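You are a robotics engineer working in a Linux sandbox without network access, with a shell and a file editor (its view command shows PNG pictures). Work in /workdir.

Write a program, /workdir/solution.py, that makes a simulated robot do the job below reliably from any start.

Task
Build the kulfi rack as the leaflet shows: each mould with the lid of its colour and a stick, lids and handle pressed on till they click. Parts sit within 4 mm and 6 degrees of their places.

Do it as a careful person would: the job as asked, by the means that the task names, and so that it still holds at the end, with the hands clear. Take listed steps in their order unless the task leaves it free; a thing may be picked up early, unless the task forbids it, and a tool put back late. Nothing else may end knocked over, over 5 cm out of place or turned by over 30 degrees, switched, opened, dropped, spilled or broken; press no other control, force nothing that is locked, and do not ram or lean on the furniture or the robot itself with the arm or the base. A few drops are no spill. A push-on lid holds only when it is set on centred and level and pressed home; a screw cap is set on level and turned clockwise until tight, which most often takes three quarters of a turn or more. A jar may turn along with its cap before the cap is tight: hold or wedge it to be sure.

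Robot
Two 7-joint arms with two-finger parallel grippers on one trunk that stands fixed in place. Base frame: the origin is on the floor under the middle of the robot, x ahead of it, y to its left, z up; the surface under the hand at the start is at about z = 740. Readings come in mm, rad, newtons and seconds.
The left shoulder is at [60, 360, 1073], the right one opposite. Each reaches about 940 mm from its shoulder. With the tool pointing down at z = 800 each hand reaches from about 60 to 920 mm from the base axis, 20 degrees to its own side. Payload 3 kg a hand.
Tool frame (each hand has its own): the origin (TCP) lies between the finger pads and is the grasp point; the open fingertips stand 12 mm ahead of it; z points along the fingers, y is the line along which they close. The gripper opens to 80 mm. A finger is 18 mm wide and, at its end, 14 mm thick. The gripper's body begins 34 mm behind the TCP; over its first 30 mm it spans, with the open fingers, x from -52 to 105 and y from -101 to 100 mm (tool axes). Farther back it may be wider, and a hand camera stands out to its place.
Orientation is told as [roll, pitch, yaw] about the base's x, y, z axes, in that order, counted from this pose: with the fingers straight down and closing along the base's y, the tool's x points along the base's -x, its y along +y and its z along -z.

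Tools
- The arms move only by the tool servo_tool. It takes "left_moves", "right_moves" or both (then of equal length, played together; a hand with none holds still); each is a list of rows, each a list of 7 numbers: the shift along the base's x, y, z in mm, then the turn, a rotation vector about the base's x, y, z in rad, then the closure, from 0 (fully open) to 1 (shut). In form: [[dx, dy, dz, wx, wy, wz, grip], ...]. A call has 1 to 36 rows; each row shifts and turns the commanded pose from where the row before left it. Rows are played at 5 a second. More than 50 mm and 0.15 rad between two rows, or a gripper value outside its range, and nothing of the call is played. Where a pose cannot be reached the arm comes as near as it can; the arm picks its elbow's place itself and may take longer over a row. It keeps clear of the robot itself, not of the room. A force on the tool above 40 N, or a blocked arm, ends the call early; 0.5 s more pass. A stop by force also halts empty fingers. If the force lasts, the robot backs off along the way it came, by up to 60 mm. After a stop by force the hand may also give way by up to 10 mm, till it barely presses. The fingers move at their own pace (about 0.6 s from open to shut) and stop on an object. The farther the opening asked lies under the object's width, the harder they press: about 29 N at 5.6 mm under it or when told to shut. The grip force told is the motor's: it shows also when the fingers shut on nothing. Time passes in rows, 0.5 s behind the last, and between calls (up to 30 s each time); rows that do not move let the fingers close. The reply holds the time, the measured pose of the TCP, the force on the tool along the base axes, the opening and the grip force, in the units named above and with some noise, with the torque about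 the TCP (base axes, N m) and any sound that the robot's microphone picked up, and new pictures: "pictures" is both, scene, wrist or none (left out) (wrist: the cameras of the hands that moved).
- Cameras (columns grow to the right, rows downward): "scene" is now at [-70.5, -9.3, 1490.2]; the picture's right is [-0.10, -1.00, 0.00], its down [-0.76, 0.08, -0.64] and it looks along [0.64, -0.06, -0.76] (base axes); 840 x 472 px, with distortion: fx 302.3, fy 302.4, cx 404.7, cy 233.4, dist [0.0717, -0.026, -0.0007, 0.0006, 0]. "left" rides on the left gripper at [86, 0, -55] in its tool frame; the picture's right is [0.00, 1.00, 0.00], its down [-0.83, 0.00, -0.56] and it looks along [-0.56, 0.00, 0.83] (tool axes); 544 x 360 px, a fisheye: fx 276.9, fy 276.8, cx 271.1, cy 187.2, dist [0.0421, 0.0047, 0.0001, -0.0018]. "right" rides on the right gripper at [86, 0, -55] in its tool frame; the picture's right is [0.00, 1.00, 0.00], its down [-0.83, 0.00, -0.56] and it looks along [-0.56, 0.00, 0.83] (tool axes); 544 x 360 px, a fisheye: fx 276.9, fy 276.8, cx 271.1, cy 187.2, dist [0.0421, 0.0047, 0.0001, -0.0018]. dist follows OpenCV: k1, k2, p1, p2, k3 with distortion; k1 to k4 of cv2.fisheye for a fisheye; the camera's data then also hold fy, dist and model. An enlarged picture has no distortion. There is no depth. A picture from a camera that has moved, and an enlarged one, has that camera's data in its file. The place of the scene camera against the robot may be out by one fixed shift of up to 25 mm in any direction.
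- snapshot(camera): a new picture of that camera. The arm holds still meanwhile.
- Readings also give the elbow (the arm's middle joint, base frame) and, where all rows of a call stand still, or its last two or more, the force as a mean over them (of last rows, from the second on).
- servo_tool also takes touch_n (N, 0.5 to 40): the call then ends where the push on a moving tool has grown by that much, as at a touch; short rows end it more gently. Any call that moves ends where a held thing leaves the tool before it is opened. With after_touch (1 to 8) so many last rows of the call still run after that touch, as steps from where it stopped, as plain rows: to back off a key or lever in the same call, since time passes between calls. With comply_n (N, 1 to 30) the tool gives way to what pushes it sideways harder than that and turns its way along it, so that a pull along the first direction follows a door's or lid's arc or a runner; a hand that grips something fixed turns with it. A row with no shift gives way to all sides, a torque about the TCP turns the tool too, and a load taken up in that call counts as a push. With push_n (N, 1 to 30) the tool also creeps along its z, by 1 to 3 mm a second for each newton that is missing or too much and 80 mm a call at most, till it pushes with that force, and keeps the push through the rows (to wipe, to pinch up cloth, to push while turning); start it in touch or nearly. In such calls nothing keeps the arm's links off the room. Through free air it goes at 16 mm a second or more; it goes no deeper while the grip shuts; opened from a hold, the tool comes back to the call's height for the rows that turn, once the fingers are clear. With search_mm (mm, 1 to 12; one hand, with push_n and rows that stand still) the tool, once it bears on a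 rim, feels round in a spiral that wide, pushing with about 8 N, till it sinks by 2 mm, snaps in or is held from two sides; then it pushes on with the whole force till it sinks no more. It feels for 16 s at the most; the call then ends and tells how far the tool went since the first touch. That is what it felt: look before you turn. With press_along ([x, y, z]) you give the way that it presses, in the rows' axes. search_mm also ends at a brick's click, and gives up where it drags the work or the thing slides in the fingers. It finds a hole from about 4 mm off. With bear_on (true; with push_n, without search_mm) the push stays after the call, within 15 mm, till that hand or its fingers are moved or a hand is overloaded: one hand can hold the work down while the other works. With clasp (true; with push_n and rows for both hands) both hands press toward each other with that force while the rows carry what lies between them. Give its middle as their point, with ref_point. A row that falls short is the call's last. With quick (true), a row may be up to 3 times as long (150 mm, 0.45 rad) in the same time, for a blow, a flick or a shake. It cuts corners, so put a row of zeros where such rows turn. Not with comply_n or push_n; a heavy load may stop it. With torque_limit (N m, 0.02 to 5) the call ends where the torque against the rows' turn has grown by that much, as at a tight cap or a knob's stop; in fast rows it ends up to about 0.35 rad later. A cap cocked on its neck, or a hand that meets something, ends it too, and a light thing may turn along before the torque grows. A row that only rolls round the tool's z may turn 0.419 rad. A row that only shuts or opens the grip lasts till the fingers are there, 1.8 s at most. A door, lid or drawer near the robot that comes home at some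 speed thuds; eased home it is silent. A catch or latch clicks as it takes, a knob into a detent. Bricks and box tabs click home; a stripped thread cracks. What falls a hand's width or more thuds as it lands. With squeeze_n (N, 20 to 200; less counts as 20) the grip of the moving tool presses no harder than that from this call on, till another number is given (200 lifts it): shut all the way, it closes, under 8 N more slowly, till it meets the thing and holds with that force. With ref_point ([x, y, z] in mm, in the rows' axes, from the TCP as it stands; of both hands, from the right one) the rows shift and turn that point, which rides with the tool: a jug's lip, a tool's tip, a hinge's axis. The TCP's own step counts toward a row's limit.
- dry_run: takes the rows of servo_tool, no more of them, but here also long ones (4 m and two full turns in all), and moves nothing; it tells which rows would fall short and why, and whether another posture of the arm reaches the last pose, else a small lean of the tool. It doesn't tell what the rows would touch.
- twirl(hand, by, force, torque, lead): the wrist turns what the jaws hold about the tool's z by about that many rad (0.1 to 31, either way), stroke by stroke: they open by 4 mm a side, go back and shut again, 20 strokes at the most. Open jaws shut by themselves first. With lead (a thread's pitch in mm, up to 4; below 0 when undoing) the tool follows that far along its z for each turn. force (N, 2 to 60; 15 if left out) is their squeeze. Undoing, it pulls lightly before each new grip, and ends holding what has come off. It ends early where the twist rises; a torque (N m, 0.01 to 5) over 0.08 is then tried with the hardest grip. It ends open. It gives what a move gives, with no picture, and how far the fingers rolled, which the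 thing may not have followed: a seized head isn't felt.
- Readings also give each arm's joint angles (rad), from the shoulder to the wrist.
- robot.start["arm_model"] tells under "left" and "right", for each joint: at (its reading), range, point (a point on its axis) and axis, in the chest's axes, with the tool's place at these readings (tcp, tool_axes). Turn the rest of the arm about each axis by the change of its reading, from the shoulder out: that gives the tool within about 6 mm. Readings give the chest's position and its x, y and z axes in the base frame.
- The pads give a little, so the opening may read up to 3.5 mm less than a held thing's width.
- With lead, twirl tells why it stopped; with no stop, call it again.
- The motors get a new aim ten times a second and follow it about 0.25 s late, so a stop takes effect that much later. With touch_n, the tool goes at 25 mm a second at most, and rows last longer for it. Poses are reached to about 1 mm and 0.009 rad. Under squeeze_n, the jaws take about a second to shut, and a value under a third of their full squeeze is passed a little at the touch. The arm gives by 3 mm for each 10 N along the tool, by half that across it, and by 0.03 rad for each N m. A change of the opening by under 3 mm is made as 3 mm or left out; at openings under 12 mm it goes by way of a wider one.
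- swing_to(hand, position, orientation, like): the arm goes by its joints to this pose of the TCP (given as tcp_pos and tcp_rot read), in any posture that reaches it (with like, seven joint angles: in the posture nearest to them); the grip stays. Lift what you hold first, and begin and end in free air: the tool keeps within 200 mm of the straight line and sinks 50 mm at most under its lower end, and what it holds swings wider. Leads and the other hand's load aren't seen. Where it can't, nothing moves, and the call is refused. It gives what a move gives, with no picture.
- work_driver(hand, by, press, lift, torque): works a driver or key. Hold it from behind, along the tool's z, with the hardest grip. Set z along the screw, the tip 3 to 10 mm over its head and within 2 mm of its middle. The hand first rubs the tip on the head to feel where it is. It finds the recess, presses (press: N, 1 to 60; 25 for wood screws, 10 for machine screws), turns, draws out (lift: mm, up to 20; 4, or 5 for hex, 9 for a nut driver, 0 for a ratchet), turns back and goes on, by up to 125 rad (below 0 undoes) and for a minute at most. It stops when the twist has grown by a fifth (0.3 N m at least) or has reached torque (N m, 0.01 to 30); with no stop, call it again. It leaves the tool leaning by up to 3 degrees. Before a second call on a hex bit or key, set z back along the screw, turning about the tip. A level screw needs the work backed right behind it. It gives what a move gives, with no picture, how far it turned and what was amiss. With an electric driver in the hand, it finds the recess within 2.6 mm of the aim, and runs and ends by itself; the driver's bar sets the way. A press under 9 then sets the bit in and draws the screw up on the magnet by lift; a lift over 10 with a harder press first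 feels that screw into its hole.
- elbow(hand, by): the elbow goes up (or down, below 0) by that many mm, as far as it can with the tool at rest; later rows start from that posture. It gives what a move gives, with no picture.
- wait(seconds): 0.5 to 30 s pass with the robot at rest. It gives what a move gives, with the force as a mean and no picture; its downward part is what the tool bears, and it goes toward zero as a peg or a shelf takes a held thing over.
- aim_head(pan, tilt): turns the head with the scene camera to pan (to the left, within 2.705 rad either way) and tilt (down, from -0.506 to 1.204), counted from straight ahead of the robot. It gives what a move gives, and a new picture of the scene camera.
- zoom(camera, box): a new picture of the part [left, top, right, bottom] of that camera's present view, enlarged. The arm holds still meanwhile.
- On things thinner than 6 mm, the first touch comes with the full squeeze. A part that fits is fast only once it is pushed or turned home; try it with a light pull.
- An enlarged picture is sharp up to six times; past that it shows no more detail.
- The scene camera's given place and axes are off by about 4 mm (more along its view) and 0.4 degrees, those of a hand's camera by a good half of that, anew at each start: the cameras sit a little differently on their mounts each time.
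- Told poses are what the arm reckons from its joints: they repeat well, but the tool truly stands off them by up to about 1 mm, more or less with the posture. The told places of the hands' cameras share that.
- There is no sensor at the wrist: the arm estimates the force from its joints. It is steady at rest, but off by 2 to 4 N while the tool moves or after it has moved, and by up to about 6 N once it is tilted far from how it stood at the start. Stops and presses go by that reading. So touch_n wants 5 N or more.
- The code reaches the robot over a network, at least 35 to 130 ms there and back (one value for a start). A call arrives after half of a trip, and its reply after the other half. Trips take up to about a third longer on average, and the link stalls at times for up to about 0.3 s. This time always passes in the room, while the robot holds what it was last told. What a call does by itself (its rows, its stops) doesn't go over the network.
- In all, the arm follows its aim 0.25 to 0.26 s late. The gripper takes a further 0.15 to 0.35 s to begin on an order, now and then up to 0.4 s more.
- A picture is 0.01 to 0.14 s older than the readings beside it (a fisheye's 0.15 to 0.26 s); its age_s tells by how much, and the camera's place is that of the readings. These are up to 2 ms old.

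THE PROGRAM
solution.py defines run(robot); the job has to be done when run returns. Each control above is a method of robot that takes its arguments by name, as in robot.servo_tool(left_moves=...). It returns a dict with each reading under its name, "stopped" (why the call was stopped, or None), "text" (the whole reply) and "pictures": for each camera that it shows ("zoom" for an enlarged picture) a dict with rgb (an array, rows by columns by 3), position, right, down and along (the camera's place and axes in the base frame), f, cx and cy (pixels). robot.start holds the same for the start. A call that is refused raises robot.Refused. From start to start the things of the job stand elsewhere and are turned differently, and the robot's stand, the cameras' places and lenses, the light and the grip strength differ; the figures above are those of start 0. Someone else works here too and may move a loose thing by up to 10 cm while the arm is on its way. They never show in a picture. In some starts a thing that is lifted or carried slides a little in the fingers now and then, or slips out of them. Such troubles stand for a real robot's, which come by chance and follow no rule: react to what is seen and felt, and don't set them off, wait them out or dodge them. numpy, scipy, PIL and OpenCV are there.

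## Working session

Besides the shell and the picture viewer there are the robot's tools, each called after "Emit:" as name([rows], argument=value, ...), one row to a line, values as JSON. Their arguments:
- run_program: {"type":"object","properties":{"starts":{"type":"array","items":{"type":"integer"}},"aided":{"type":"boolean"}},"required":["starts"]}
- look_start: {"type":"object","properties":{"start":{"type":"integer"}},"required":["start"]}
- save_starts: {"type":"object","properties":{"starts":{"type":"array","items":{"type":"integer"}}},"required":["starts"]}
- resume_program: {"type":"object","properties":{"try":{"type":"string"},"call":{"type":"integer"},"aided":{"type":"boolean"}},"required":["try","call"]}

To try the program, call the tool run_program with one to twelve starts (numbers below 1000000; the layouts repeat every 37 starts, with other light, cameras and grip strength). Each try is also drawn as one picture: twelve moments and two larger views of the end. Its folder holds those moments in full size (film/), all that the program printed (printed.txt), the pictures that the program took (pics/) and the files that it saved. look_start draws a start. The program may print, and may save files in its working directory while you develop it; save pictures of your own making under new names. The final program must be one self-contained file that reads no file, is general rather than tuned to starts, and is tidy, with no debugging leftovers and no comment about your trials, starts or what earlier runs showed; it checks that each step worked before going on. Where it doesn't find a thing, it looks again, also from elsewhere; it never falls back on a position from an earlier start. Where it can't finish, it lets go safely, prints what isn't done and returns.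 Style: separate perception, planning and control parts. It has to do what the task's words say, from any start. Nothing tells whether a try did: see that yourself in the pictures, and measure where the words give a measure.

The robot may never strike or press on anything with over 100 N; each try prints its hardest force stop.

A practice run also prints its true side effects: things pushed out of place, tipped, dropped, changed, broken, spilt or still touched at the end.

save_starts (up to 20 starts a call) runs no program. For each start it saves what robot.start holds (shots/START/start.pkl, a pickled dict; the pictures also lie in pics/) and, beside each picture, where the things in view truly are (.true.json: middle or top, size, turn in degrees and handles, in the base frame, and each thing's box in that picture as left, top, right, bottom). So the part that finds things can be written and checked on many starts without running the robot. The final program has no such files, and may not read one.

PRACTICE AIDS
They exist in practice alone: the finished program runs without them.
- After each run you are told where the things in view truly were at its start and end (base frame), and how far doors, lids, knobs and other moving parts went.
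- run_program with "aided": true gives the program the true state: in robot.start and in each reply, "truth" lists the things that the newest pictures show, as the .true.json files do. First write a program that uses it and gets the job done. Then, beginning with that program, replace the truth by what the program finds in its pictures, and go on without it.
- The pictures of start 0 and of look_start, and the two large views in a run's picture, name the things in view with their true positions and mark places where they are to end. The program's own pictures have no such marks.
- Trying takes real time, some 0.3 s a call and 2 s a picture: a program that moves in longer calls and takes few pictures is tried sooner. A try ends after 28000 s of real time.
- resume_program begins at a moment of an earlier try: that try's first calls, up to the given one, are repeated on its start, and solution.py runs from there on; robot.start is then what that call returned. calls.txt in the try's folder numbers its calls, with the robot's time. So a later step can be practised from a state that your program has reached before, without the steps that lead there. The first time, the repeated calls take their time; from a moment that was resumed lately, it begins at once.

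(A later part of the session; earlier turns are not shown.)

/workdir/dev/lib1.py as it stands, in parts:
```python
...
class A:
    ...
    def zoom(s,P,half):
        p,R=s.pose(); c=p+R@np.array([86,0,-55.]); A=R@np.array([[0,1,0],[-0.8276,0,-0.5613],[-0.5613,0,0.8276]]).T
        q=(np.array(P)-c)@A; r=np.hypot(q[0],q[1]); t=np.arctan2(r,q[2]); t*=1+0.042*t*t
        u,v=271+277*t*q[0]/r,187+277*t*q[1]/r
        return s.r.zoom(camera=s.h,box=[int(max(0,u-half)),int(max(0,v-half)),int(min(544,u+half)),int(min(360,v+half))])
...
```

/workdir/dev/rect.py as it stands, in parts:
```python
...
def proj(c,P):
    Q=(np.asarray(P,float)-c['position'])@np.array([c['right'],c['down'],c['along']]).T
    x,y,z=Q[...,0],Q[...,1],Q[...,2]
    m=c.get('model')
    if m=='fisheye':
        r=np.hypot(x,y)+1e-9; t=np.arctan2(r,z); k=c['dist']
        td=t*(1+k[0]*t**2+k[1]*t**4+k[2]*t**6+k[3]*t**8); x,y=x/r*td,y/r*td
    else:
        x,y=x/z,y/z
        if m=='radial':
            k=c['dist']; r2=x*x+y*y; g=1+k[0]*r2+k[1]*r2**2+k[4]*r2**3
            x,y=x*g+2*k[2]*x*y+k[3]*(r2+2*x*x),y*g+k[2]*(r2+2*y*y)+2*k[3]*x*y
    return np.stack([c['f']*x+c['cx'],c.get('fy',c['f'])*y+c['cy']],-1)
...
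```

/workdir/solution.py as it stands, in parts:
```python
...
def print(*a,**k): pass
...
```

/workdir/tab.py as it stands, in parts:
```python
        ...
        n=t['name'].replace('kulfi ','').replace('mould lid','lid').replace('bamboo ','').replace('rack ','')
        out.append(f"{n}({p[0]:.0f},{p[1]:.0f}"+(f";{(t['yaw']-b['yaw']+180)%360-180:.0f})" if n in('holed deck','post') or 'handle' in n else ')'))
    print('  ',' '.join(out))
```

View /tmp/m.png

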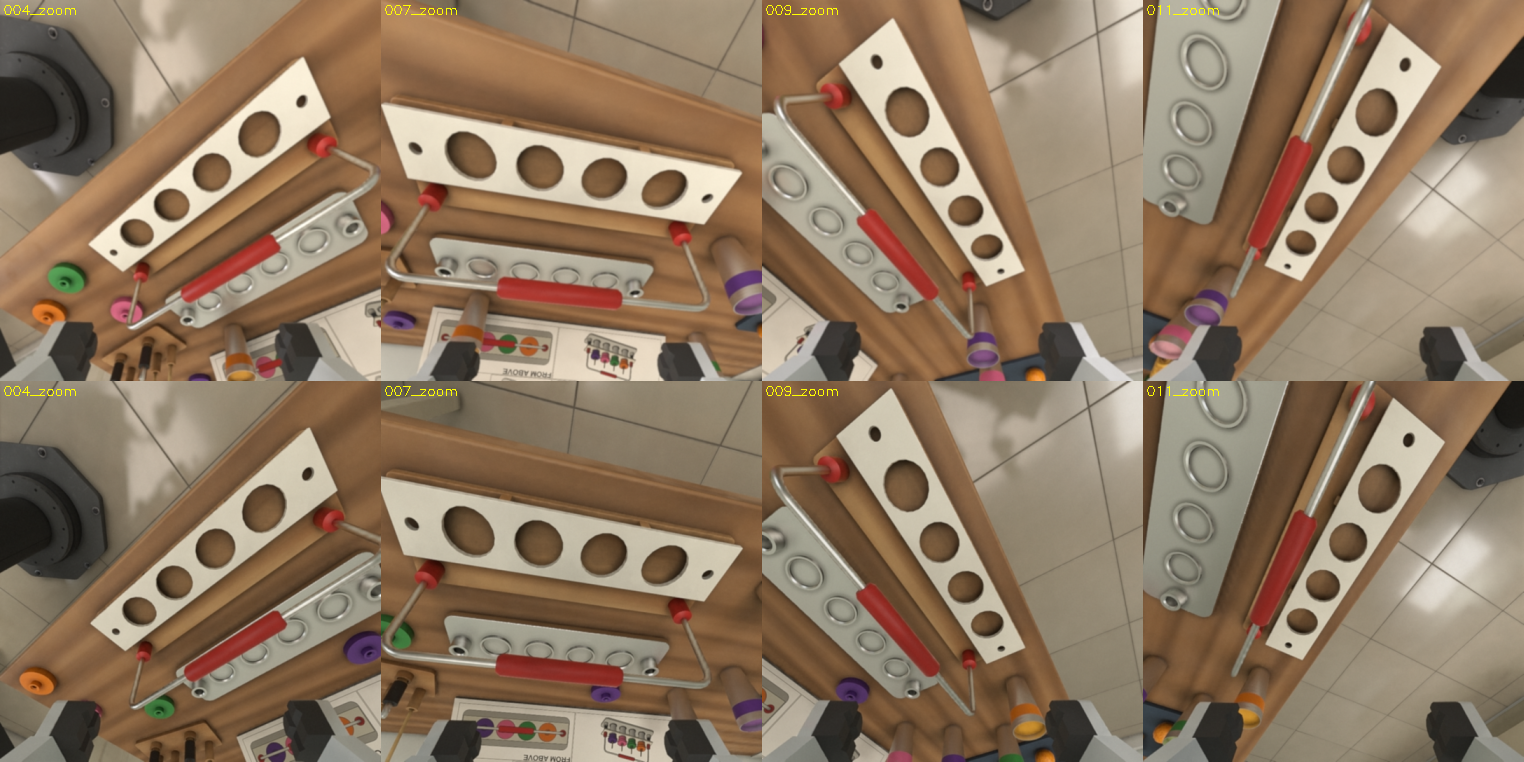

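View /tmp/m2.png

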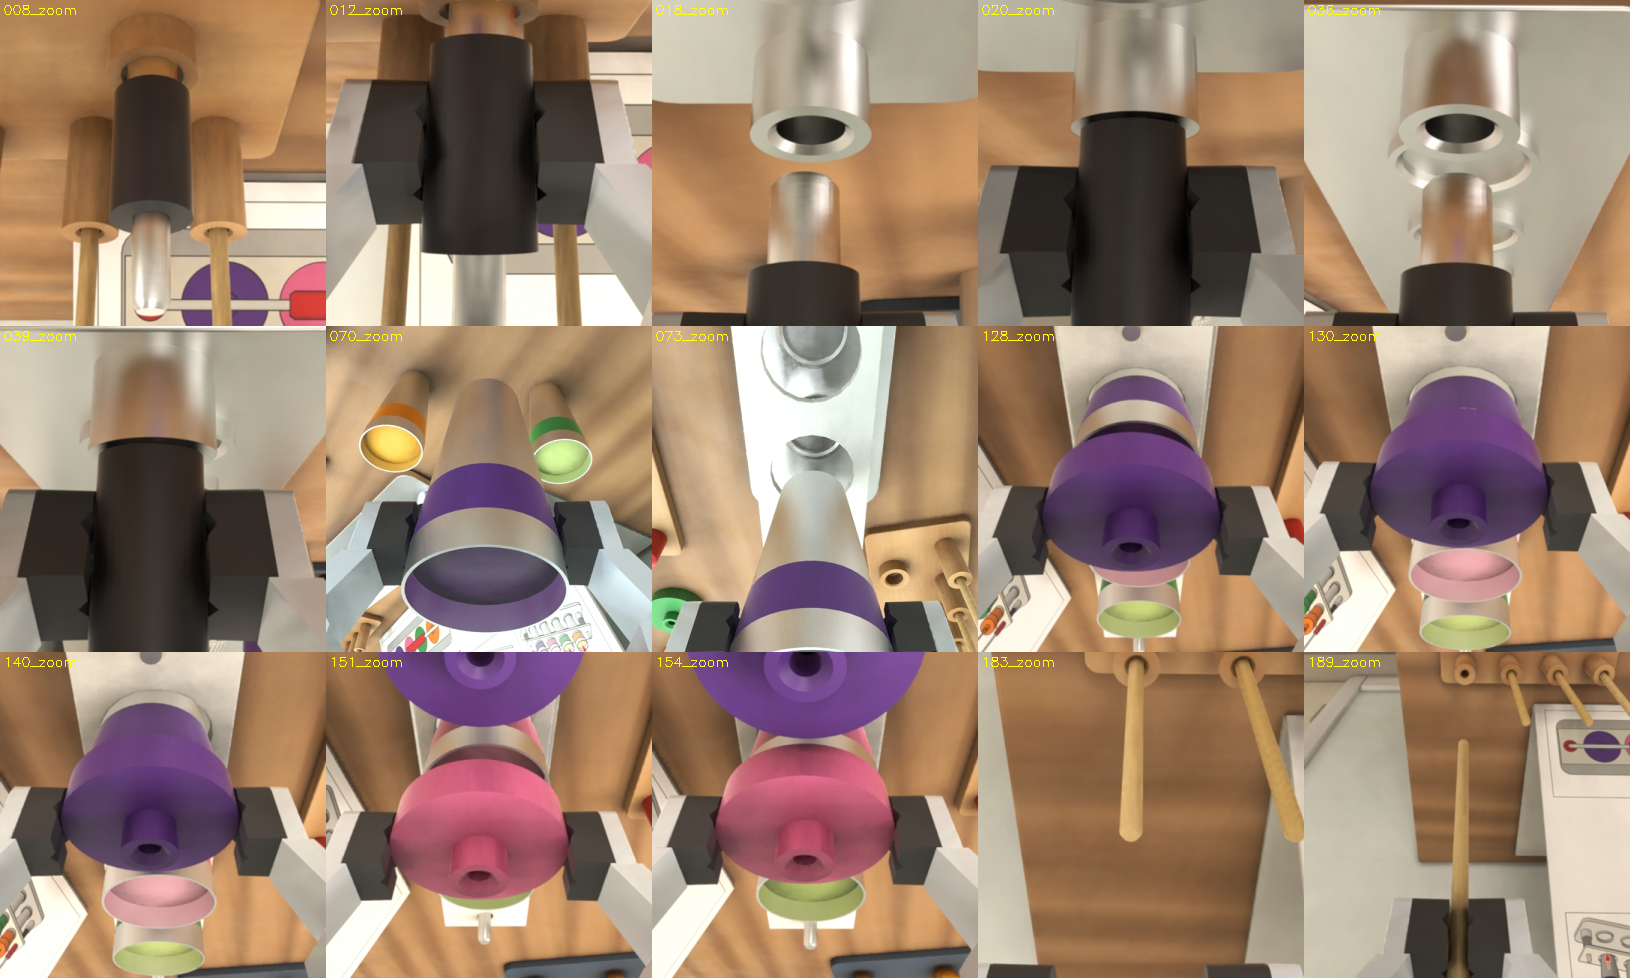

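```bash
mkdir -p /workdir/src && cd /workdir && cat > src/a_geometry.py <<'E'
"""Builds the kulfi rack: posts, deck, moulds, lids, sticks and handle, in the leaflet's order.

The file has five parts: geometry (shapes of the parts and of the hand), perception (finding and
measuring parts in pictures), planning (choosing arm, grasp and path), control (moving one arm)
and the job itself. Lengths are in mm and angles in rad; poses are 4 x 4 matrices.
"""
import itertools
from dataclasses import dataclass, field, replace

import cv2
import numpy as np
from scipy import ndimage
from scipy.optimize import least_squares
from scipy.spatial.transform import Rotation

# ======================================================================================
# Geometry
# ======================================================================================

TABLE = 740.0
UP = np.array([0.0, 0.0, 1.0])
DEG = np.pi / 180


def make_pose(position=(0, 0, 0), turn=(0, 0, 0)):
    """The pose with this position and this rotation vector."""
    pose = np.eye(4)
    pose[:3, :3] = Rotation.from_rotvec(turn).as_matrix()
    pose[:3, 3] = position
    return pose


def upright(x, y, z, yaw=0.0):
    return make_pose((x, y, z), (0, 0, yaw))


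def shifted(pose, shift):
    return make_pose(shift) @ pose


def carry(pose, points):
    """Points given in the frame of a pose, as seen from outside."""
    return np.asarray(points, float) @ pose[:3, :3].T + pose[:3, 3]


def inside_frame(pose, points):
    """Points given from outside, as seen in the frame of a pose."""
    return (np.asarray(points, float) - pose[:3, 3]) @ pose[:3, :3]


def yaw_of(pose):
    return np.arctan2(pose[1, 0], pose[0, 0])


def lean_of(pose):
    return np.arccos(np.clip(pose[2, 2], -1, 1))


def wrap(angle):
    return (angle + np.pi) % (2 * np.pi) - np.pi


def unit(vectors):
    return vectors / (np.linalg.norm(vectors, axis=-1, keepdims=True) + 1e-9)


def circle(radius, z, spacing, centre=(0, 0)):
    """Points and tangents round a level circle."""
    a = np.linspace(0, 2 * np.pi, max(14, int(2 * np.pi * radius / spacing)), endpoint=False)
    points = np.c_[centre[0] + radius * np.cos(a), centre[1] + radius * np.sin(a), a * 0 + z]
    return points, np.c_[-np.sin(a), np.cos(a), a * 0]


def segment(start, end, spacing):
    """Points and tangents along a straight line, without its ends."""
    start, along = np.asarray(start, float), np.subtract(end, start)
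    count = max(2, int(np.linalg.norm(along) / spacing))
    steps = (np.arange(count)[:, None] + 0.5) / count
    return start + steps * along, np.tile(unit(along), (count, 1))


class Lathe:
    """A solid of revolution. Wall and bore are lists of (z, radius); rims show as edges."""

    def __init__(self, wall, rims=(), bore=None, at=(0, 0, 0), turn=(0, 0, 0), outline=True):
        self.wall, self.rims, self.outline = np.array(wall, float), rims, outline
        self.bore = None if bore is None else np.array(bore, float)
        self.pose = make_pose(at, turn)

    def curves(self, eye, spacing):
        found = [circle(r, z, spacing) for z, r in self.rims]
        bearing, distance = np.arctan2(eye[1], eye[0]), np.hypot(eye[0], eye[1]) + 1e-6
        for (z0, r0), (z1, r1) in zip(self.wall, self.wall[1:]):
            if not self.outline or z1 - z0 < 4:
                continue
            cosine = (r0 + (r1 - r0) * (eye[2] - z0) / (z1 - z0)) / distance
            if abs(cosine) < 0.95:
                for a in bearing + np.array([-1, 1]) * np.arccos(cosine):
                    c, s = np.cos(a), np.sin(a)
                    found.append(segment((r0 * c, r0 * s, z0), (r1 * c, r1 * s, z1), spacing))
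        return found

    def contains(self, points):
        radius, z = np.hypot(points[..., 0], points[..., 1]), points[..., 2]
        within = (z > self.wall[0, 0] + 0.1) & (z < self.wall[-1, 0] - 0.1)
        within &= radius < np.interp(z, *self.wall.T) - 0.1
        if self.bore is not None:
            within &= radius > np.interp(z, *self.bore.T) + 0.1
        return within

    def balls(self):
        low, high = self.wall[0, 0], self.wall[-1, 0]
        levels = np.linspace(low + 1, high - 1, int((high - low) / 9) + 2)
        found = []
        for z, r in zip(levels, np.interp(levels, *self.wall.T)):
            if r < 5:
                found.append([[0, 0, z, r]])
            else:
                ring = circle(r - 1, z, 9)[0][::1 if r > 10 else 2]
                found.append(np.c_[ring, np.ones(len(ring))])
        return np.vstack(found)


class Plate:
    """A flat box from z = 0 up. Holes are (x, radius) along its middle line."""

    def __init__(self, size, corner=0, holes=(), at=(0, 0, 0), turn=(0, 0, 0)):
        self.half, self.top = np.array(size[:2]) / 2, size[2]
        self.corner, self.holes, self.pose = corner, holes, make_pose(at, turn)

    def curves(self, eye, spacing):
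        (a, b), c, z = self.half, self.corner, self.top
        found = [circle(r, z, spacing, (x, 0)) for x, r in self.holes]
        for s in (-1, 1):
            found.append(segment((c - a, s * b, z), (a - c, s * b, z), 2 * spacing))
            found.append(segment((s * a, c - b, z), (s * a, b - c, z), spacing))
        return found

    def contains(self, points):
        x, y, z = np.moveaxis(points, -1, 0)
        within = (abs(x) < self.half[0] - 0.1) & (abs(y) < self.half[1] - 0.1)
        within &= (z > 0.1) & (z < self.top - 0.1)
        for centre, radius in self.holes:
            within &= np.hypot(x - centre, y) > radius + 0.1
        return within

    def balls(self):
        spacing = max(9, self.half[1] / 8)
        x, y = np.meshgrid(*[np.linspace(-h, h, int(2 * h / spacing) + 2) for h in self.half])
        top = np.c_[x.ravel(), y.ravel(), np.full(x.size, self.top - 0.5)]
        return np.c_[top, np.full(x.size, 0.5)][self.contains(top * (0.99, 0.99, 1))]


class Shape:
    """A part made of solids. Its edges are sampled at the given spacing."""

    def __init__(self, solids, spacing):
        self.solids, self.spacing = solids, spacing
        clouds = [(solid.pose, solid.balls()) for solid in solids]
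        self.balls = np.vstack([np.c_[carry(pose, b[:, :3]), b[:, 3]] for pose, b in clouds])
        self.middle = (self.balls[:, :3].min(0) + self.balls[:, :3].max(0)) / 2
        self.radius = np.linalg.norm(self.balls[:, :3] - self.middle, axis=1).max() + 5

    def edges(self, eye):
        """Points and tangents of the edges as seen from the eye, hidden ones included."""
        points, tangents = [], []
        for solid in self.solids:
            for along, tangent in solid.curves(inside_frame(solid.pose, eye), self.spacing):
                points.append(carry(solid.pose, along))
                tangents.append(tangent @ solid.pose[:3, :3].T)
        return np.vstack(points), np.vstack(tangents)

    def contains(self, points):
        return np.any([s.contains(inside_frame(s.pose, points)) for s in self.solids], axis=0)


PIN_PLACES = (-122.0, 122.0)
MOULD_PLACES = {"orange": -81.0, "green": -27.0, "pink": 27.0, "purple": 81.0}
POST_STANDS = (-36.0, 36.0)
STICK_STANDS = (-54.0, -18.0, 18.0, 54.0)
ALONG_X = (0, np.pi / 2, 0)

BASE = Shape(
    [Plate((276, 84, 10), corner=14)]
    + [Lathe([(10, 11), (26, 11)], [(26, 11), (26, 8), (24.5, 6.5)], at=(x, 0, 0),
             bore=[(24.5, 6.5), (26, 8)]) for x in PIN_PLACES], 2.5)
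POST = Shape([Lathe([(0, 5.5), (0.6, 6), (16, 6), (16.01, 9), (48, 9), (48.01, 4), (64, 4),
                     (68, 1.5)], [(0.3, 5.8), (16, 9), (48, 9)])], 1.5)
DECK = Shape([Plate((272, 54, 5), holes=[(x, 4.8) for x in PIN_PLACES]
                    + [(x, 19.5) for x in MOULD_PLACES.values()])], 3)
MOULD = Shape([Lathe([(0, 13.5), (85, 20.5)],
                     [(0, 13.5), (63, 18.7), (77, 19.85), (85, 20.5), (85, 19.5)])], 2.5)
LID = Shape([Lathe([(0, 23.5), (12, 23.5), (12.01, 7.5), (19, 7.5)],
                   [(0, 23.5), (12, 23.5), (19, 7.5), (17.1, 3.1)],
                   bore=[(17.1, 3.1), (19, 5)])], 2)
STICK = Shape([Lathe([(0, 2.5), (125, 2.5)], [(0, 2.5), (125, 2.5)])], 3)
HANDLE = Shape(
    [Lathe([(0, 9.5), (24, 9.5), (24.01, 3), (92, 3)], [(0, 9.5), (24, 9.5)], at=(x, 0, 0))
     for x in PIN_PLACES]
    + [Lathe([(-115, 3), (-45.01, 3), (-45, 7.5), (45, 7.5), (45.01, 3), (115, 3)],
             [(-45, 7.5), (45, 7.5)], at=(0, 0, 104), turn=ALONG_X)], 2.5)
HOLDER = Shape(
    [Lathe([(8, 8), (43, 8)], [(43, 8)], at=(x, 40, 0)) for x in STICK_STANDS]
    + [Lathe([(8, 10), (18, 10)], [(18, 10)], at=(x, 0, 0)) for x in POST_STANDS], 2.5)
LEAFLET_LEAN = 29 * DEG
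LEAFLET = Shape([Plate((420, 300, 2), turn=(np.pi / 2 - LEAFLET_LEAN, 0, 0),
                       at=(0, 150 * np.sin(LEAFLET_LEAN), 150 * np.cos(LEAFLET_LEAN)))], 8)


@dataclass
class Thing:
    """Something on the table, with the pose where it was last seen."""
    name: str
    shape: Shape
    pose: np.ndarray
    colour: str = ""

    @property
    def middle(self):
        return carry(self.pose, self.shape.middle)

    def balls(self):
        return np.c_[carry(self.pose, self.shape.balls[:, :3]), self.shape.balls[:, 3]]

    def contains(self, points):
        near = np.linalg.norm(points - self.middle, axis=-1) < self.shape.radius
        near[near] = self.shape.contains(inside_frame(self.pose, points[near]))
        return near


# The hand as boxes in the tool frame, each given by two corners.
HAND_BODY = np.array([
    [(-22, -102, -60), (22, 102, -35)], [(-32, -104, -104), (32, 104, -60)],
    [(-53, -18, -86), (-20, 18, -44)], [(20, -18, -90), (111, 18, -46)],
    [(-60, -88, -145), (60, 88, -104)], [(-52, -52, -290), (52, 52, -145)]], float)


def finger_boxes(gap):
    inner = gap / 2
    one = np.array([[(-9, inner, -8), (9, inner + 15, 12)],
                    [(-10, inner + 1, -36), (10, inner + 26, -8)]])
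    other = one.copy()
    other[:, :, 1] = -one[:, ::-1, 1]
    return np.vstack([one, other])


def box_distance(boxes, points):
    """Distance of each point from the nearest box; below zero inside."""
    over = abs(points[..., None, :] - boxes.mean(1)) - (boxes[:, 1] - boxes[:, 0]) / 2
    return (np.linalg.norm(np.maximum(over, 0), axis=-1) + np.minimum(over.max(-1), 0)).min(-1)


@dataclass
class Fingers:
    """The fingers of a hand, as something that hides parts from a camera."""
    pose: np.ndarray
    gap: float

    def contains(self, points):
        near = np.linalg.norm(points - self.pose[:3, 3], axis=-1) < 80
        near[near] = box_distance(finger_boxes(self.gap), inside_frame(self.pose, points[near])) < 0
        return near


E
cat > src/b_fit.py <<'E'
# ======================================================================================
# Perception: measuring a part by its edges
# ======================================================================================

DIRECTIONS = 12
RAY_STEPS = np.r_[np.geomspace(0.4, 20, 20), np.arange(24, 330, 4.0)]


class View:
    """A picture with the camera that took it. The correction mends the told camera pose."""

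    def __init__(self, picture, correction=np.eye(4)):
        self.picture = picture
        self.rgb = np.asarray(picture["rgb"], np.float32)
        self.told = make_pose(picture["position"])
        axes = np.array([picture[axis] for axis in ("right", "down", "along")]).T
        self.told[:3, :3] = Rotation.from_matrix(axes).as_matrix()
        self.pose = self.told @ correction
        self._evidence, self._smooth = {}, {}

    @property
    def eye(self):
        return self.pose[:3, 3]

    def project(self, points, pose=None):
        picture, model = self.picture, self.picture.get("model")
        x, y, z = np.moveaxis(inside_frame(self.pose if pose is None else pose, points), -1, 0)
        z = np.maximum(z, 1.0)
        x, y = x / z, y / z
        if model == "fisheye":
            radius = np.hypot(x, y) + 1e-9
            angle = np.arctan(radius)
            gain = angle * np.polyval([*picture["dist"][::-1], 1], angle ** 2) / radius
            x, y = x * gain, y * gain
        elif model is not None:
            k1, k2, p1, p2, k3 = picture["dist"]
            r2 = np.minimum(x * x + y * y, 3.0)
            gain = 1 + k1 * r2 + k2 * r2 ** 2 + k3 * r2 ** 3
            x, y = (x * gain + 2 * p1 * x * y + p2 * (r2 + 2 * x * x),
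                    y * gain + p1 * (r2 + 2 * y * y) + 2 * p2 * x * y)
        return np.stack([picture["f"] * x + picture["cx"] - 0.5,
                         picture.get("fy", picture["f"]) * y + picture["cy"] - 0.5], -1)

    def shows(self, pixels, border=3):
        height, width = self.rgb.shape[:2]
        return ((pixels >= border) & (pixels < (width - border, height - border))).all(-1)

    def scale(self, points):
        """Pixels per mm at these points."""
        return self.picture["f"] / np.linalg.norm(points - self.eye, axis=-1)

    def smooth(self, sigma):
        if sigma not in self._smooth:
            self._smooth[sigma] = cv2.GaussianBlur(self.rgb, (0, 0), sigma)
        return self._smooth[sigma]

    def evidence(self, shrink):
        """For each direction a map, from 0 to 1, of how clearly an edge faces that way."""
        if shrink not in self._evidence:
            small = cv2.resize(self.rgb, None, fx=1 / shrink, fy=1 / shrink,
                               interpolation=cv2.INTER_AREA)
            gy, gx = np.gradient(cv2.GaussianBlur(small, (0, 0), 0.8), axis=(0, 1))
            xx, xy, yy = (gx * gx).sum(-1), (gx * gy).sum(-1), (gy * gy).sum(-1)
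            maps = []
            for a in np.arange(DIRECTIONS) * np.pi / DIRECTIONS:
                c, s = float(np.cos(a)), float(np.sin(a))
                across = np.maximum(c * c * xx + 2 * c * s * xy + s * s * yy, 0)
                maps.append(across / (across + 6 * (xx + yy - across) + 60))
            self._evidence[shrink] = np.array(maps)
        return self._evidence[shrink]


def visible_edges(view, thing, others):
    """Those edge points of a thing that the view shows, with their normals in the picture."""
    points, tangents = thing.shape.edges(inside_frame(thing.pose, view.eye))
    world = carry(thing.pose, points)
    pixels = view.project(world)
    along = unit(view.project(carry(thing.pose, points + 0.2 * tangents)) - pixels)
    steps = RAY_STEPS[RAY_STEPS < np.linalg.norm(thing.middle - view.eye)]
    rays = world[:, None] + steps[:, None] * unit(view.eye - world)[:, None]
    seen = view.shows(pixels)
    for blocker in [thing, *others]:
        seen[seen] = ~blocker.contains(rays[seen]).any(1)
    return points[seen], along[seen] @ np.array([[0, 1.0], [-1, 0]])


@dataclass
class Matches:
    """Edge points of a shape, and where a view shows an edge next to each of them."""
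    view: View
    points: np.ndarray
    normals: np.ndarray
    pixels: np.ndarray
    weights: np.ndarray
    scale: np.ndarray

    def misses(self, pose, camera=None):
        """How far, in mm, each point lies beside its edge if the shape has this pose."""
        off = self.view.project(carry(pose, self.points), camera) - self.pixels
        return (off * self.normals).sum(1) / self.scale


def match_edges(view, pose, points, normals, reach):
    """Looks for the nearest clear edge within reach (mm) across each edge point."""
    world = carry(pose, points)
    pixels, scale = view.project(world), view.scale(world)
    span = max(2.5, reach * np.median(scale))
    offsets = np.linspace(-1.5 * span, 1.5 * span, 2 * int(min(3 * span, 24)) + 1)
    step = offsets[1] - offsets[0]
    image = view.smooth(0.8 if step < 0.9 else 1.5)
    beside = normals[:, ::-1] * (1, -1)
    profiles = 0
    for side in (-1.5, 0, 1.5):
        grid = (pixels + side * beside)[:, None] + offsets[:, None] * normals[:, None]
        profiles += cv2.remap(image, grid.astype(np.float32), None, cv2.INTER_CUBIC,
                              borderMode=cv2.BORDER_REPLICATE) / 3
    slope = np.linalg.norm(np.gradient(profiles, step, axis=1), axis=2)
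    before, here, after = slope[:, :-2], slope[:, 1:-1], slope[:, 2:]
    merit = ((here >= before) & (here > after)) * np.sqrt(here)
    merit *= np.exp(-(offsets[1:-1] / span) ** 2)
    best = np.arange(len(points)), merit.argmax(1)
    bend = np.minimum(before[best] - 2 * here[best] + after[best], -1e-6)
    offset = offsets[1:-1][best[1]] + step * np.clip((before[best] - after[best]) / bend / 2, -1, 1)
    weights = (merit[best] > 0) * here[best] ** 2 / (here[best] ** 2 + 3.5 ** 2)
    return Matches(view, points, normals, pixels + offset[:, None] * normals, weights, scale)


def solve(residuals, sigmas, start, tolerance):
    """The parameters that make the residuals small, outliers aside, and stay near zero."""
    sigmas = np.asarray(sigmas, float)

    def robust(scaled):
        misses, weights = residuals(scaled * sigmas)
        damped = misses / np.sqrt(1 + (misses / tolerance) ** 2)
        return np.r_[weights * damped / 0.7, scaled]

    return least_squares(robust, start / sigmas, method="lm", max_nfev=120).x * sigmas


@dataclass
class Freedom:
    """How a thing may lie off its assumed pose: shifts along and turns about a frame's axes.

    The whole of each range is searched; each sigma tells how far off it is expected to be.
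    """
    frame: np.ndarray
    ranges: tuple
    sigmas: tuple

    def move(self, pose, by):
        return self.frame @ make_pose(by[:3], by[3:]) @ np.linalg.inv(self.frame) @ pose


@dataclass
class Fit:
    pose: np.ndarray
    quality: float = 0.0
    matches: list = field(default_factory=list)


def scan(view, thing, freedom, points, normals, count):
    """Tries the whole range of the freedom coarsely; gives the best few offsets."""
    local = inside_frame(freedom.frame, carry(thing.pose, points))
    ranges = np.array(freedom.ranges, float)
    levers = np.r_[1, 1, 1, [np.linalg.norm(np.cross(a, local), axis=1).mean() for a in np.eye(3)]]
    scale = float(view.scale(thing.middle))
    step = max(0.8, 1 / scale)
    while np.prod(2 * np.ceil(ranges * levers / step) + 1) > 16000:
        step *= 1.15
    counts = np.ceil(ranges * levers / step).astype(int)
    axes = [np.linspace(-r, r, 2 * n + 1) for r, n in zip(ranges, counts)]
    offsets = np.stack(np.meshgrid(*axes, indexing="ij"), -1).reshape(-1, 6)
    shrink = max(1, round(0.7 * step * scale))
    maps = view.evidence(shrink)
    some = slice(None, None, max(1, len(points) // 110))
    turns = Rotation.from_rotvec(offsets[:, 3:]).as_matrix()
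    moved = local[some] @ turns.transpose(0, 2, 1) + offsets[:, None, :3]
    cells = np.rint((view.project(carry(freedom.frame, moved)) + 0.5) / shrink - 0.5).astype(int)
    cells = np.clip(cells, 0, (maps.shape[2] - 1, maps.shape[1] - 1))
    facing = np.rint(np.arctan2(normals[some, 1], normals[some, 0]) / np.pi * DIRECTIONS)
    score = maps[facing.astype(int) % DIRECTIONS, cells[..., 1], cells[..., 0]].mean(1)
    score -= 0.01 * ((offsets / freedom.sigmas) ** 2).sum(1)
    grid = score.reshape(2 * counts + 1)
    peaks = np.flatnonzero(grid == ndimage.maximum_filter(grid, np.where(counts > 0, 5, 1)))
    return offsets[peaks[np.argsort(-score[peaks])[:count]]], step


def measure(views, thing, freedom, others=(), tries=3):
    """Fits a thing to the views. The quality is the share of its edges that were found."""
    edges = [visible_edges(view, thing, others) for view in views]
    widest = int(np.argmax([len(points) for points, _ in edges]))
    best, best_score = Fit(thing.pose), -np.inf
    if len(edges[widest][0]) < 12:
        return best
    starts, step = scan(views[widest], thing, freedom, *edges[widest], tries)
    for by in starts:
        for turn, reach in enumerate((1.5 * step, step, 0.6, 0.5)):
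            pose = freedom.move(thing.pose, by)
            if turn % 2 == 0:
                edges = [visible_edges(view, replace(thing, pose=pose), others) for view in views]
            matches = [match_edges(view, pose, *found, reach)
                       for view, found in zip(views, edges) if len(found[0]) > 5]
            if not matches:
                break
            weights = np.concatenate([m.weights for m in matches])
            tolerance = max(0.5 * reach, 0.7 / np.median(matches[0].scale))

            def residuals(offset):
                moved = freedom.move(thing.pose, offset)
                return np.concatenate([m.misses(moved) for m in matches]), weights

            by = solve(residuals, freedom.sigmas, by, tolerance)
        else:
            quality = np.mean(weights * np.exp(-0.5 * (residuals(by)[0] / tolerance) ** 2))
            score = quality - 0.01 * ((by / freedom.sigmas) ** 2).sum()
            if score > best_score:
                best, best_score = Fit(freedom.move(thing.pose, by), quality, matches), score
    return best


def calibrate(matches, pose, camera_sigmas):
    """The camera correction, and the pose of a level part, that explain all its views."""
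    weights = np.concatenate([m.weights for m in matches])
    freedom = Freedom(pose, (), (20, 20, 0.2, 0.001, 0.001, 0.2))

    def residuals(offset):
        moved, correction = freedom.move(pose, offset[6:]), make_pose(offset[:3], offset[3:6])
        return np.concatenate([m.misses(moved, m.view.told @ correction) for m in matches]), weights

    offset = np.zeros(12)
    for tolerance in (10.0, 1.0):
        offset = solve(residuals, np.r_[camera_sigmas, freedom.sigmas], offset, tolerance)
    return make_pose(offset[:3], offset[3:6]), freedom.move(pose, offset[6:])


E
cat > dev/util.py <<'E'
import sys, json, glob, types, numpy as np, cv2
sys.path.insert(0,'/workdir')
def source(upto='z'):
    return ''.join(open(f).read() for f in sorted(glob.glob('/workdir/src/*.py')) if f.split('/')[-1][0]<=upto)
def module(upto='z'):
    m=types.ModuleType('sol'); sys.modules['sol']=m; open('/tmp/sol.py','w').write(source(upto))
    exec(compile(source(upto),'/tmp/sol.py','exec'),m.__dict__); return m
def load(p):
    p=p[:-4] if p.endswith('.png') else p
    d=json.load(open(p+'.json')); d={k:(np.array(v) if isinstance(v,list) else v) for k,v in d.items()}
    d['rgb']=cv2.imread(p+'.png')[:,:,::-1].copy(); return d
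def draw(S,view,items,k=1,text='',crop=False):
    """items: (thing, others)"""
    im=cv2.resize(view.rgb[:,:,::-1].astype(np.uint8),None,fx=k,fy=k,interpolation=cv2.INTER_CUBIC); allp=[]
    for t,o in items:
        P,n=S.visible_edges(view,t,o)
        uv=(view.project(S.carry(t.pose,P))+0.5)*k-0.5; allp.append(uv)
        for u in uv: cv2.circle(im,(int(round(u[0]*16)),int(round(u[1]*16))),14,(255,255,0),-1,cv2.LINE_AA,4)
    if crop and len(np.vstack(allp)):
        a=np.vstack(allp); c=(a.min(0)+a.max(0))/2; h=(a.max(0)-a.min(0)).max()/2+15
        im=cv2.getRectSubPix(im,(int(2*h),int(2*h)),tuple(map(float,c)))
    if crop: im=cv2.resize(im,(crop,crop),interpolation=cv2.INTER_AREA)
    cv2.putText(im,text,(3,14),0,0.5,(0,0,0),3); cv2.putText(im,text,(3,14),0,0.5,(0,255,255),1)
    return im
def sheet(ims,cols,out='/tmp/m.png',w=None):
    if w: ims=[cv2.resize(i,(w,int(w*i.shape[0]/i.shape[1])),interpolation=cv2.INTER_AREA) for i in ims]
    h=max(i.shape[0] for i in ims); w=max(i.shape[1] for i in ims); rows=-(-len(ims)//cols)
    M=np.zeros((rows*h,cols*w,3),np.uint8)
    for n,i in enumerate(ims): M[n//cols*h:n//cols*h+i.shape[0],n%cols*w:n%cols*w+i.shape[1]]=i
    cv2.imwrite(out,M)
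np.set_printoptions(precision=2,suppress=True,linewidth=170)
E
cat > dev/t_cal.py <<'E'
from util import *
import time
S=module('b')
for run in sorted(glob.glob('/workdir/runs/01[23]_*')):
    T=json.load(open(run+'/truth.json')); d=[t for t in T if t['name']=='holed deck'][0]
    pics=[load(f) for f in sorted(glob.glob(run+'/pics/*zoom.png'))]; pics=[p for p in pics if p['rgb'].shape[1]==544]
    deck=S.Thing('deck',S.DECK,S.upright(*d['centre'][:2],760,np.radians(d['yaw'])))
    t0=time.time(); ms=[]; qs=[]; ps=[]
    for p in pics:
        v=S.View(p); fr=S.Freedom(deck.pose,(12,12,0,0,0,0.05),(20,20,4,.02,.02,.1))
        f=S.measure([v],deck,fr); ms+=f.matches; qs.append(f.quality); ps.append(f.pose[:3,3]-deck.pose[:3,3])
    C,pose=S.calibrate(ms,deck.pose,(2,2,2,.004,.004,.004))
    res=[]
    for p in pics:
        v=S.View(p,C); t=S.replace(deck,pose=pose); f=S.measure([v],t,S.Freedom(pose,(2,2,0,0,0,0),(20,20,.01,.0001,.0001,.1)))
        res.append([*(f.pose[:2,3]-pose[:2,3]),np.degrees(S.yaw_of(f.pose)-S.yaw_of(pose))])
    print(run[-7:],np.array(qs),'C',C[:3,3],np.degrees(S.Rotation.from_matrix(C[:3,:3]).as_rotvec()),'d',pose[:3,3]-deck.pose[:3,3],'%.2f'%np.degrees(S.yaw_of(pose)-S.yaw_of(deck.pose)),'rms',np.sqrt((np.array(res)**2).mean(0)),'%.1fs'%(time.time()-t0))
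E
cd dev && python3 t_cal.py
```

```text
_start0 [0.69 0.93 0.63 0.89] C [-2.17 -1.57  3.46] [-0.43 -0.03  0.48] d [ 0.72 -0.38  0.98] -0.24 rms [0.15 0.26 0.21] 1.8s
_start1 [0.86 0.95 0.82 0.91] C [ 2.63 -0.15  2.19] [-0.14 -0.71  0.41] d [-0.48  0.2   0.04] -0.29 rms [0.3  0.16 0.13] 1.3s
start43 [0.64 0.73 0.64 0.74] C [-0.44 -2.26 -1.27] [ 0.14  0.2  -0.04] d [ 0.49  0.91 -0.1 ] 0.10 rms [0.17 0.21 0.09] 1.6s
start46 [0.75 0.87 0.71 0.82] C [ 0.91 -0.65 -3.73] [-0.13 -0.26  0.95] d [-0.89 -0.02  0.41] -0.57 rms [0.27 0.13 0.15] 1.4s
start48 [0.89 0.95 0.88 0.92] C [4.06 0.38 0.42] [-0.09 -1.54  2.07] d [ 0.76  0.18 -0.1 ] -2.44 rms [0.27 0.19 0.13] 1.5s
start53 [0.67 0.77 0.53 0.76] C [ 0.93 -1.23  2.13] [-0.05 -0.02  0.28] d [0.16 0.34 0.22] 0.08 rms [0.25 0.52 0.17] 1.6s
start55 [0.76 0.84 0.77 0.85] C [-1.36 -0.61  0.64] [-0.08 -0.05  0.48] d [ 0.32 -0.92 -0.01] -0.23 rms [1.43 0.78 0.1 ] 1.5s
start60 [0.91 0.95 0.88 0.93] C [ 6.22  1.33 -2.55] [ 0.2  -0.9   1.19] d [ 0.47  0.38 -0.19] -1.51 rms [0.39 0.86 0.11] 1.5s
start64 [0.8  0.88 0.57 0.83] C [ 1.51 -1.64  2.08] [-0.11 -0.76  0.56] d [ 1.16  0.09 -0.  ] -0.35 rms [0.41 0.1  0.1 ] 1.5s
start65 [0.49 0.53 0.63 0.89] C [ 1.68 -1.01  4.98] [ 0.06 -0.05  0.15] d [-0.75  0.99  0.48] -0.34 rms [0.17 0.36 0.08] 1.6s
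start69 [0.91 0.96 0.9  0.94] C [ 1.19 -0.78  2.33] [-0.11  0.1   0.62] d [ 0.92 -0.45  0.21] -0.30 rms [0.28 0.15 0.12] 1.3s
start72 [0.89 0.95 0.88 0.89] C [-2.37  1.86 -4.57] [-0.27  0.21  0.22] d [ 0.15 -0.45  0.56] 0.66 rms [0.14 0.41 0.2 ] 1.6s
```

```bash
cd /workdir/dev && cat > t2.py <<'E'
from util import *
S=module('b'); ims=[]
for run in ['/workdir/runs/013_start65','/workdir/runs/013_start53']:
    T=json.load(open(run+'/truth.json')); d=[t for t in T if t['name']=='holed deck'][0]
    pics=[load(f) for f in sorted(glob.glob(run+'/pics/*zoom.png'))]; pics=[p for p in pics if p['rgb'].shape[1]==544]
    deck=S.Thing('deck',S.DECK,S.upright(*d['centre'][:2],760,np.radians(d['yaw'])))
    for p in pics[:3]:
        v=S.View(p); fr=S.Freedom(deck.pose,(12,12,0,0,0,0.05),(20,20,4,.02,.02,.1))
        f=S.measure([v],deck,fr); ims.append(draw(S,v,[(S.replace(deck,pose=f.pose),[])],2,'%.2f'%f.quality,crop=600))
        print(f.pose[:3,3]-deck.pose[:3,3])
sheet(ims,3)
E
python3 t2.py
```

```text
[-3.1   0.63  1.23]
[-2.54 -1.44  0.62]
[-0.09 -1.15  2.96]
[-0.28 -0.06  2.33]
[-0.21 -1.25  2.49]
[ 0.7  -1.94 -0.19]
```

View /tmp/m.png

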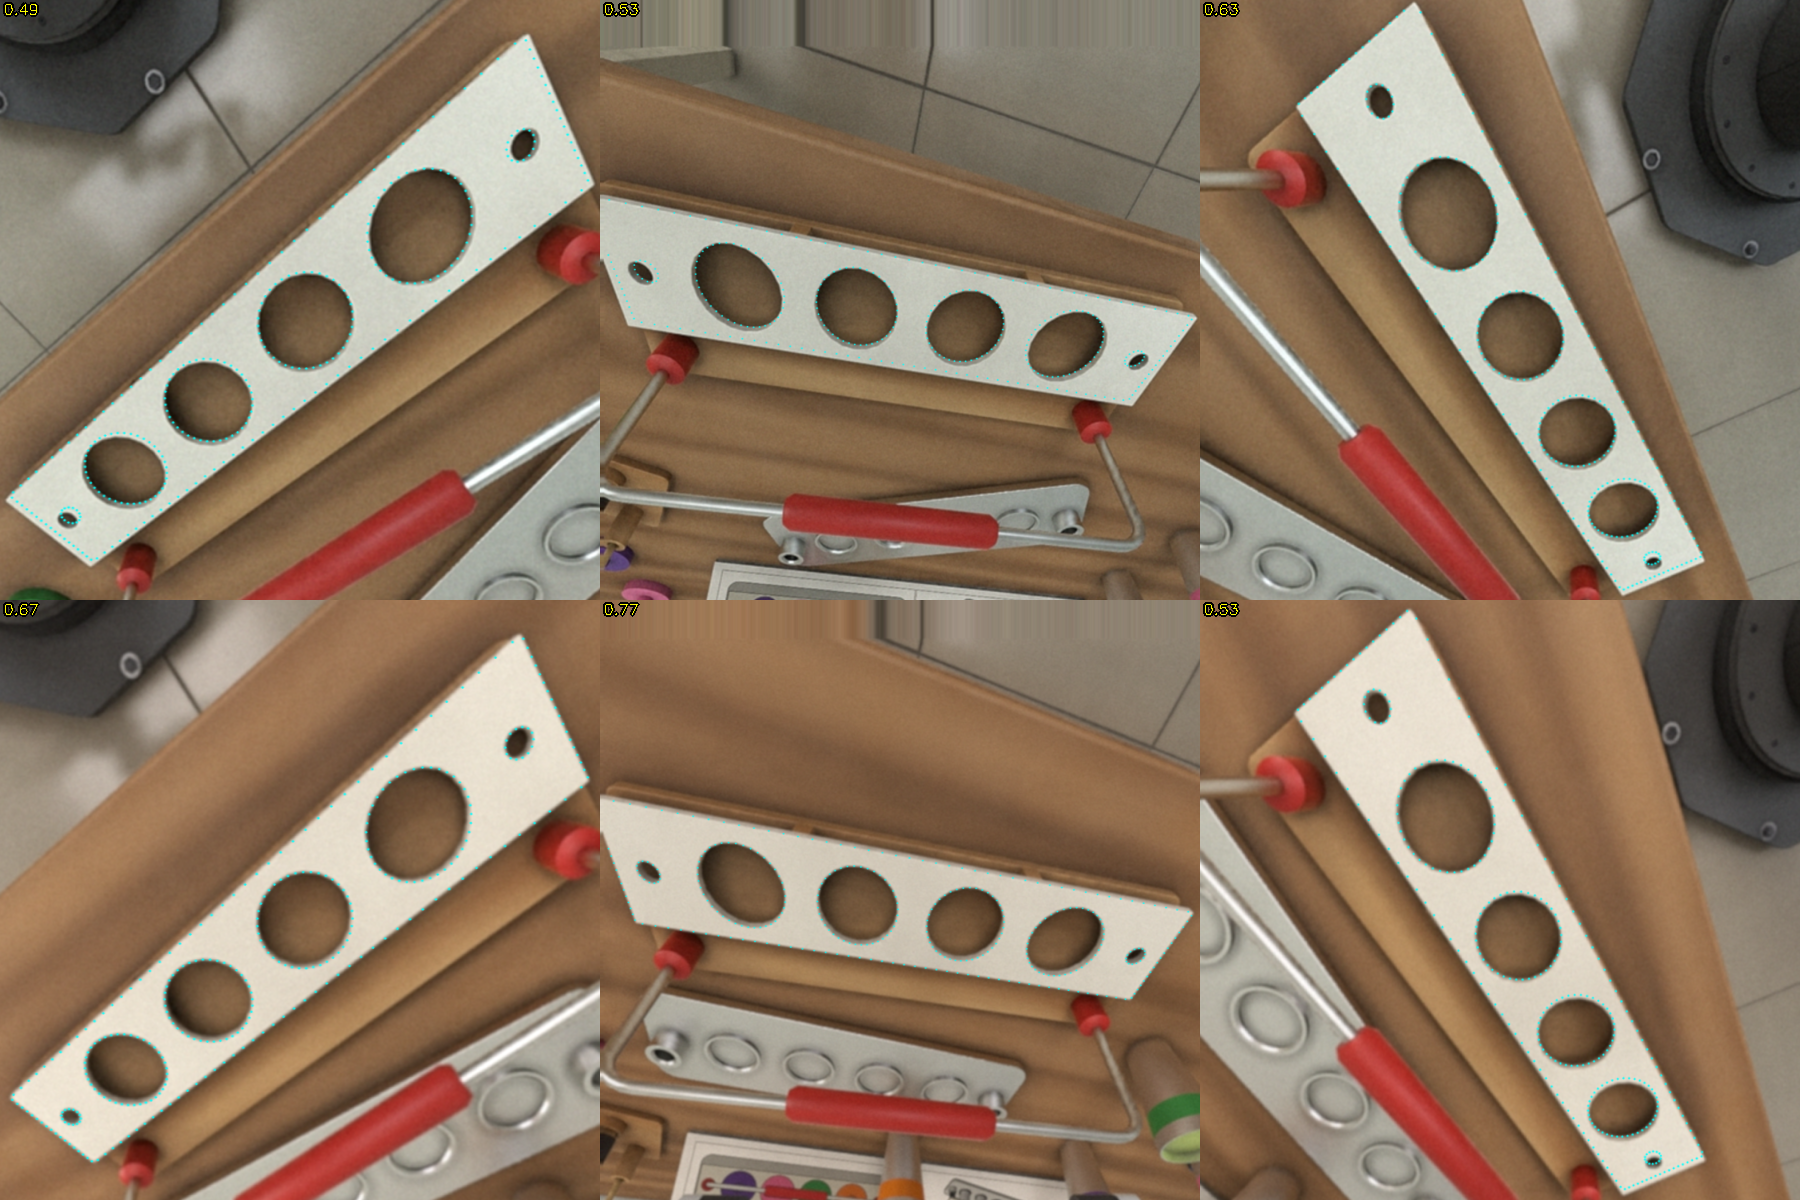

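```bash
cd /workdir && python3 - <<'E'
import re
s=open('src/a_geometry.py').read()
old=s[s.index("        (a, b), c, z = self.half, self.corner, self.top"):s.index("    def contains(self, points):\n        x, y, z = np.moveaxis")]
new='''        (a, b), c = self.half, self.corner
        found = []
        for z in (0, self.top):
            found += [circle(r, z, spacing, (x, 0)) for x, r in self.holes]
            for s in (-1, 1):
                found.append(segment((c - a, s * b, z), (a - c, s * b, z), 2 * spacing))
                found.append(segment((s * a, c - b, z), (s * a, b - c, z), spacing))
        return found

'''
s=s.replace(old,new); open('src/a_geometry.py','w').write(s)
s=open('src/b_fit.py').read()
s=s.replace("enumerate((1.5 * step, step, 0.6, 0.5))","enumerate((2 * step, 1.4 * step, step, 0.6, 0.5))")
s=s[:s.index("def calibrate(")]+'''def calibrate(sightings, level):
    """The camera correction that makes all sightings of the deck agree, and the deck's pose.

    Each sighting is a view and the deck's pose as measured in it. The deck lies at that level.
    """
    ends = np.array([(x, 0, 5) for x in PIN_PLACES])
    seen = [inside_frame(view.pose, carry(pose, ends)) for view, pose in sightings]
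    first = sightings[0][1]

    def unpack(p):
        return (make_pose(p[:3], p[3:6]),
                upright(first[0, 3] + p[6], first[1, 3] + p[7], level, yaw_of(first) + p[8]))

    def residuals(p):
        correction, pose = unpack(p)
        misses = [carry(view.told @ correction, points) - carry(pose, ends)
                  for (view, _), points in zip(sightings, seen)]
        return np.ravel(misses), 1.4

    offset = np.zeros(9)
    for tolerance in (20.0, 1.5):
        offset = solve(residuals, (2.5, 2.5, 2.5, 0.004, 0.004, 0.004, 30, 30, 1), offset, tolerance)
    return *unpack(offset), np.sqrt(np.mean(residuals(offset)[0] ** 2))


'''
open('src/b_fit.py','w').write(s)
E
cat > dev/t_cal.py <<'E'
from util import *
import time
S=module('b'); out={}
for run in sorted(glob.glob('/workdir/runs/01[23]_*')):
    T=json.load(open(run+'/truth.json')); d=[t for t in T if t['name']=='holed deck'][0]
    pics=[load(f) for f in sorted(glob.glob(run+'/pics/*zoom.png'))]; pics=[p for p in pics if p['rgb'].shape[1]==544]
    deck=S.Thing('deck',S.DECK,S.upright(*d['centre'][:2],760,np.radians(d['yaw'])))
    t0=time.time(); qs=[]; ps=[]
    for p in pics:
        v=S.View(p); fr=S.Freedom(deck.pose,(10,10,6,0,0,0.03),(20,20,8,.01,.02,.1))
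        f=S.measure([v],deck,fr); qs.append(f.quality); ps.append((v,f.pose))
    C,pose,rms=S.calibrate(ps,760)
    res=[]
    for p in pics:
        v=S.View(p,C); t=S.replace(deck,pose=pose); f=S.measure([v],t,S.Freedom(pose,(2,2,0,0,0,0),(20,20,.01,.0001,.0001,.1)))
        res.append([*(f.pose[:2,3]-pose[:2,3]),np.degrees(S.yaw_of(f.pose)-S.yaw_of(pose))])
    out[run]=(C.tolist(),pose.tolist())
    print(run[-7:],np.array(qs),'C',C[:3,3],np.degrees(S.Rotation.from_matrix(C[:3,:3]).as_rotvec()),'d',(pose[:3,3]-deck.pose[:3,3])[:2],'%.2f'%np.degrees(S.yaw_of(pose)-S.yaw_of(deck.pose)),'rms %.2f'%rms,np.sqrt((np.array(res)**2).mean(0)),'%.1fs'%(time.time()-t0))
json.dump(out,open('cal.json','w'))
E
cd dev && python3 t_cal.py
```

```text
_start0 [0.79 0.91 0.83 0.83] C [-2.29 -0.29  5.09] [0.03 0.01 0.15] d [ 0.85 -0.64] -0.01 rms 0.46 [0.25 0.51 0.11] 1.6s
_start1 [0.83 0.92 0.84 0.85] C [ 0.05 -0.39  2.31] [-0.17 -0.08  0.14] d [-0.46 -0.08] 0.29 rms 0.40 [0.41 0.3  0.12] 1.6s
start43 [0.67 0.78 0.7  0.74] C [ 1.   -3.73 -1.34] [-0.12 -0.12 -0.13] d [0.42 1.03] 0.05 rms 0.40 [0.39 0.41 0.07] 1.4s
start46 [0.74 0.88 0.77 0.8 ] C [ 0.31 -0.89 -3.19] [-0.09  0.06  0.25] d [-0.88 -0.15] 0.24 rms 0.38 [0.33 0.35 0.12] 1.6s
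start48 [0.84 0.91 0.86 0.86] C [0.27 0.1  0.55] [-0.11 -0.13  0.12] d [0.68 0.14] 0.00 rms 0.84 [0.75 0.83 0.14] 1.8s
start53 [0.7  0.8  0.71 0.75] C [ 1.12 -1.04  2.37] [0.06 0.   0.06] d [0.27 0.35] 0.29 rms 0.48 [0.24 0.57 0.18] 1.6s
start55 [0.75 0.85 0.79 0.8 ] C [-0.5  -0.57  0.99] [-0.13 -0.06  0.12] d [ 0.59 -0.3 ] 0.09 rms 0.95 [1.51 0.52 0.11] 1.5s
start60 [0.85 0.91 0.86 0.87] C [ 2.97  0.3  -3.24] [-0.05  0.19  0.22] d [ 0.62 -0.22] -0.13 rms 0.58 [0.5  0.83 0.1 ] 1.2s
start64 [0.78 0.87 0.77 0.81] C [-0.58 -1.58  2.17] [-0.05 -0.18  0.1 ] d [ 1.23 -0.12] 0.35 rms 0.41 [0.42 0.32 0.09] 1.5s
start65 [0.8  0.91 0.82 0.84] C [ 0.79 -1.31  6.02] [0.14 0.13 0.12] d [-0.57  0.85] -0.29 rms 0.32 [0.28 0.29 0.06] 1.3s
start69 [0.84 0.92 0.88 0.88] C [ 1.73 -0.97  2.52] [-0.08  0.11  0.15] d [ 0.93 -0.44] 0.12 rms 0.31 [0.36 0.17 0.13] 1.2s
start72 [0.83 0.93 0.87 0.87] C [-1.34  2.6  -3.89] [-0.08  0.04  0.08] d [ 0.37 -0.26] 0.60 rms 0.51 [0.42 0.3  0.21] 1.7s
```

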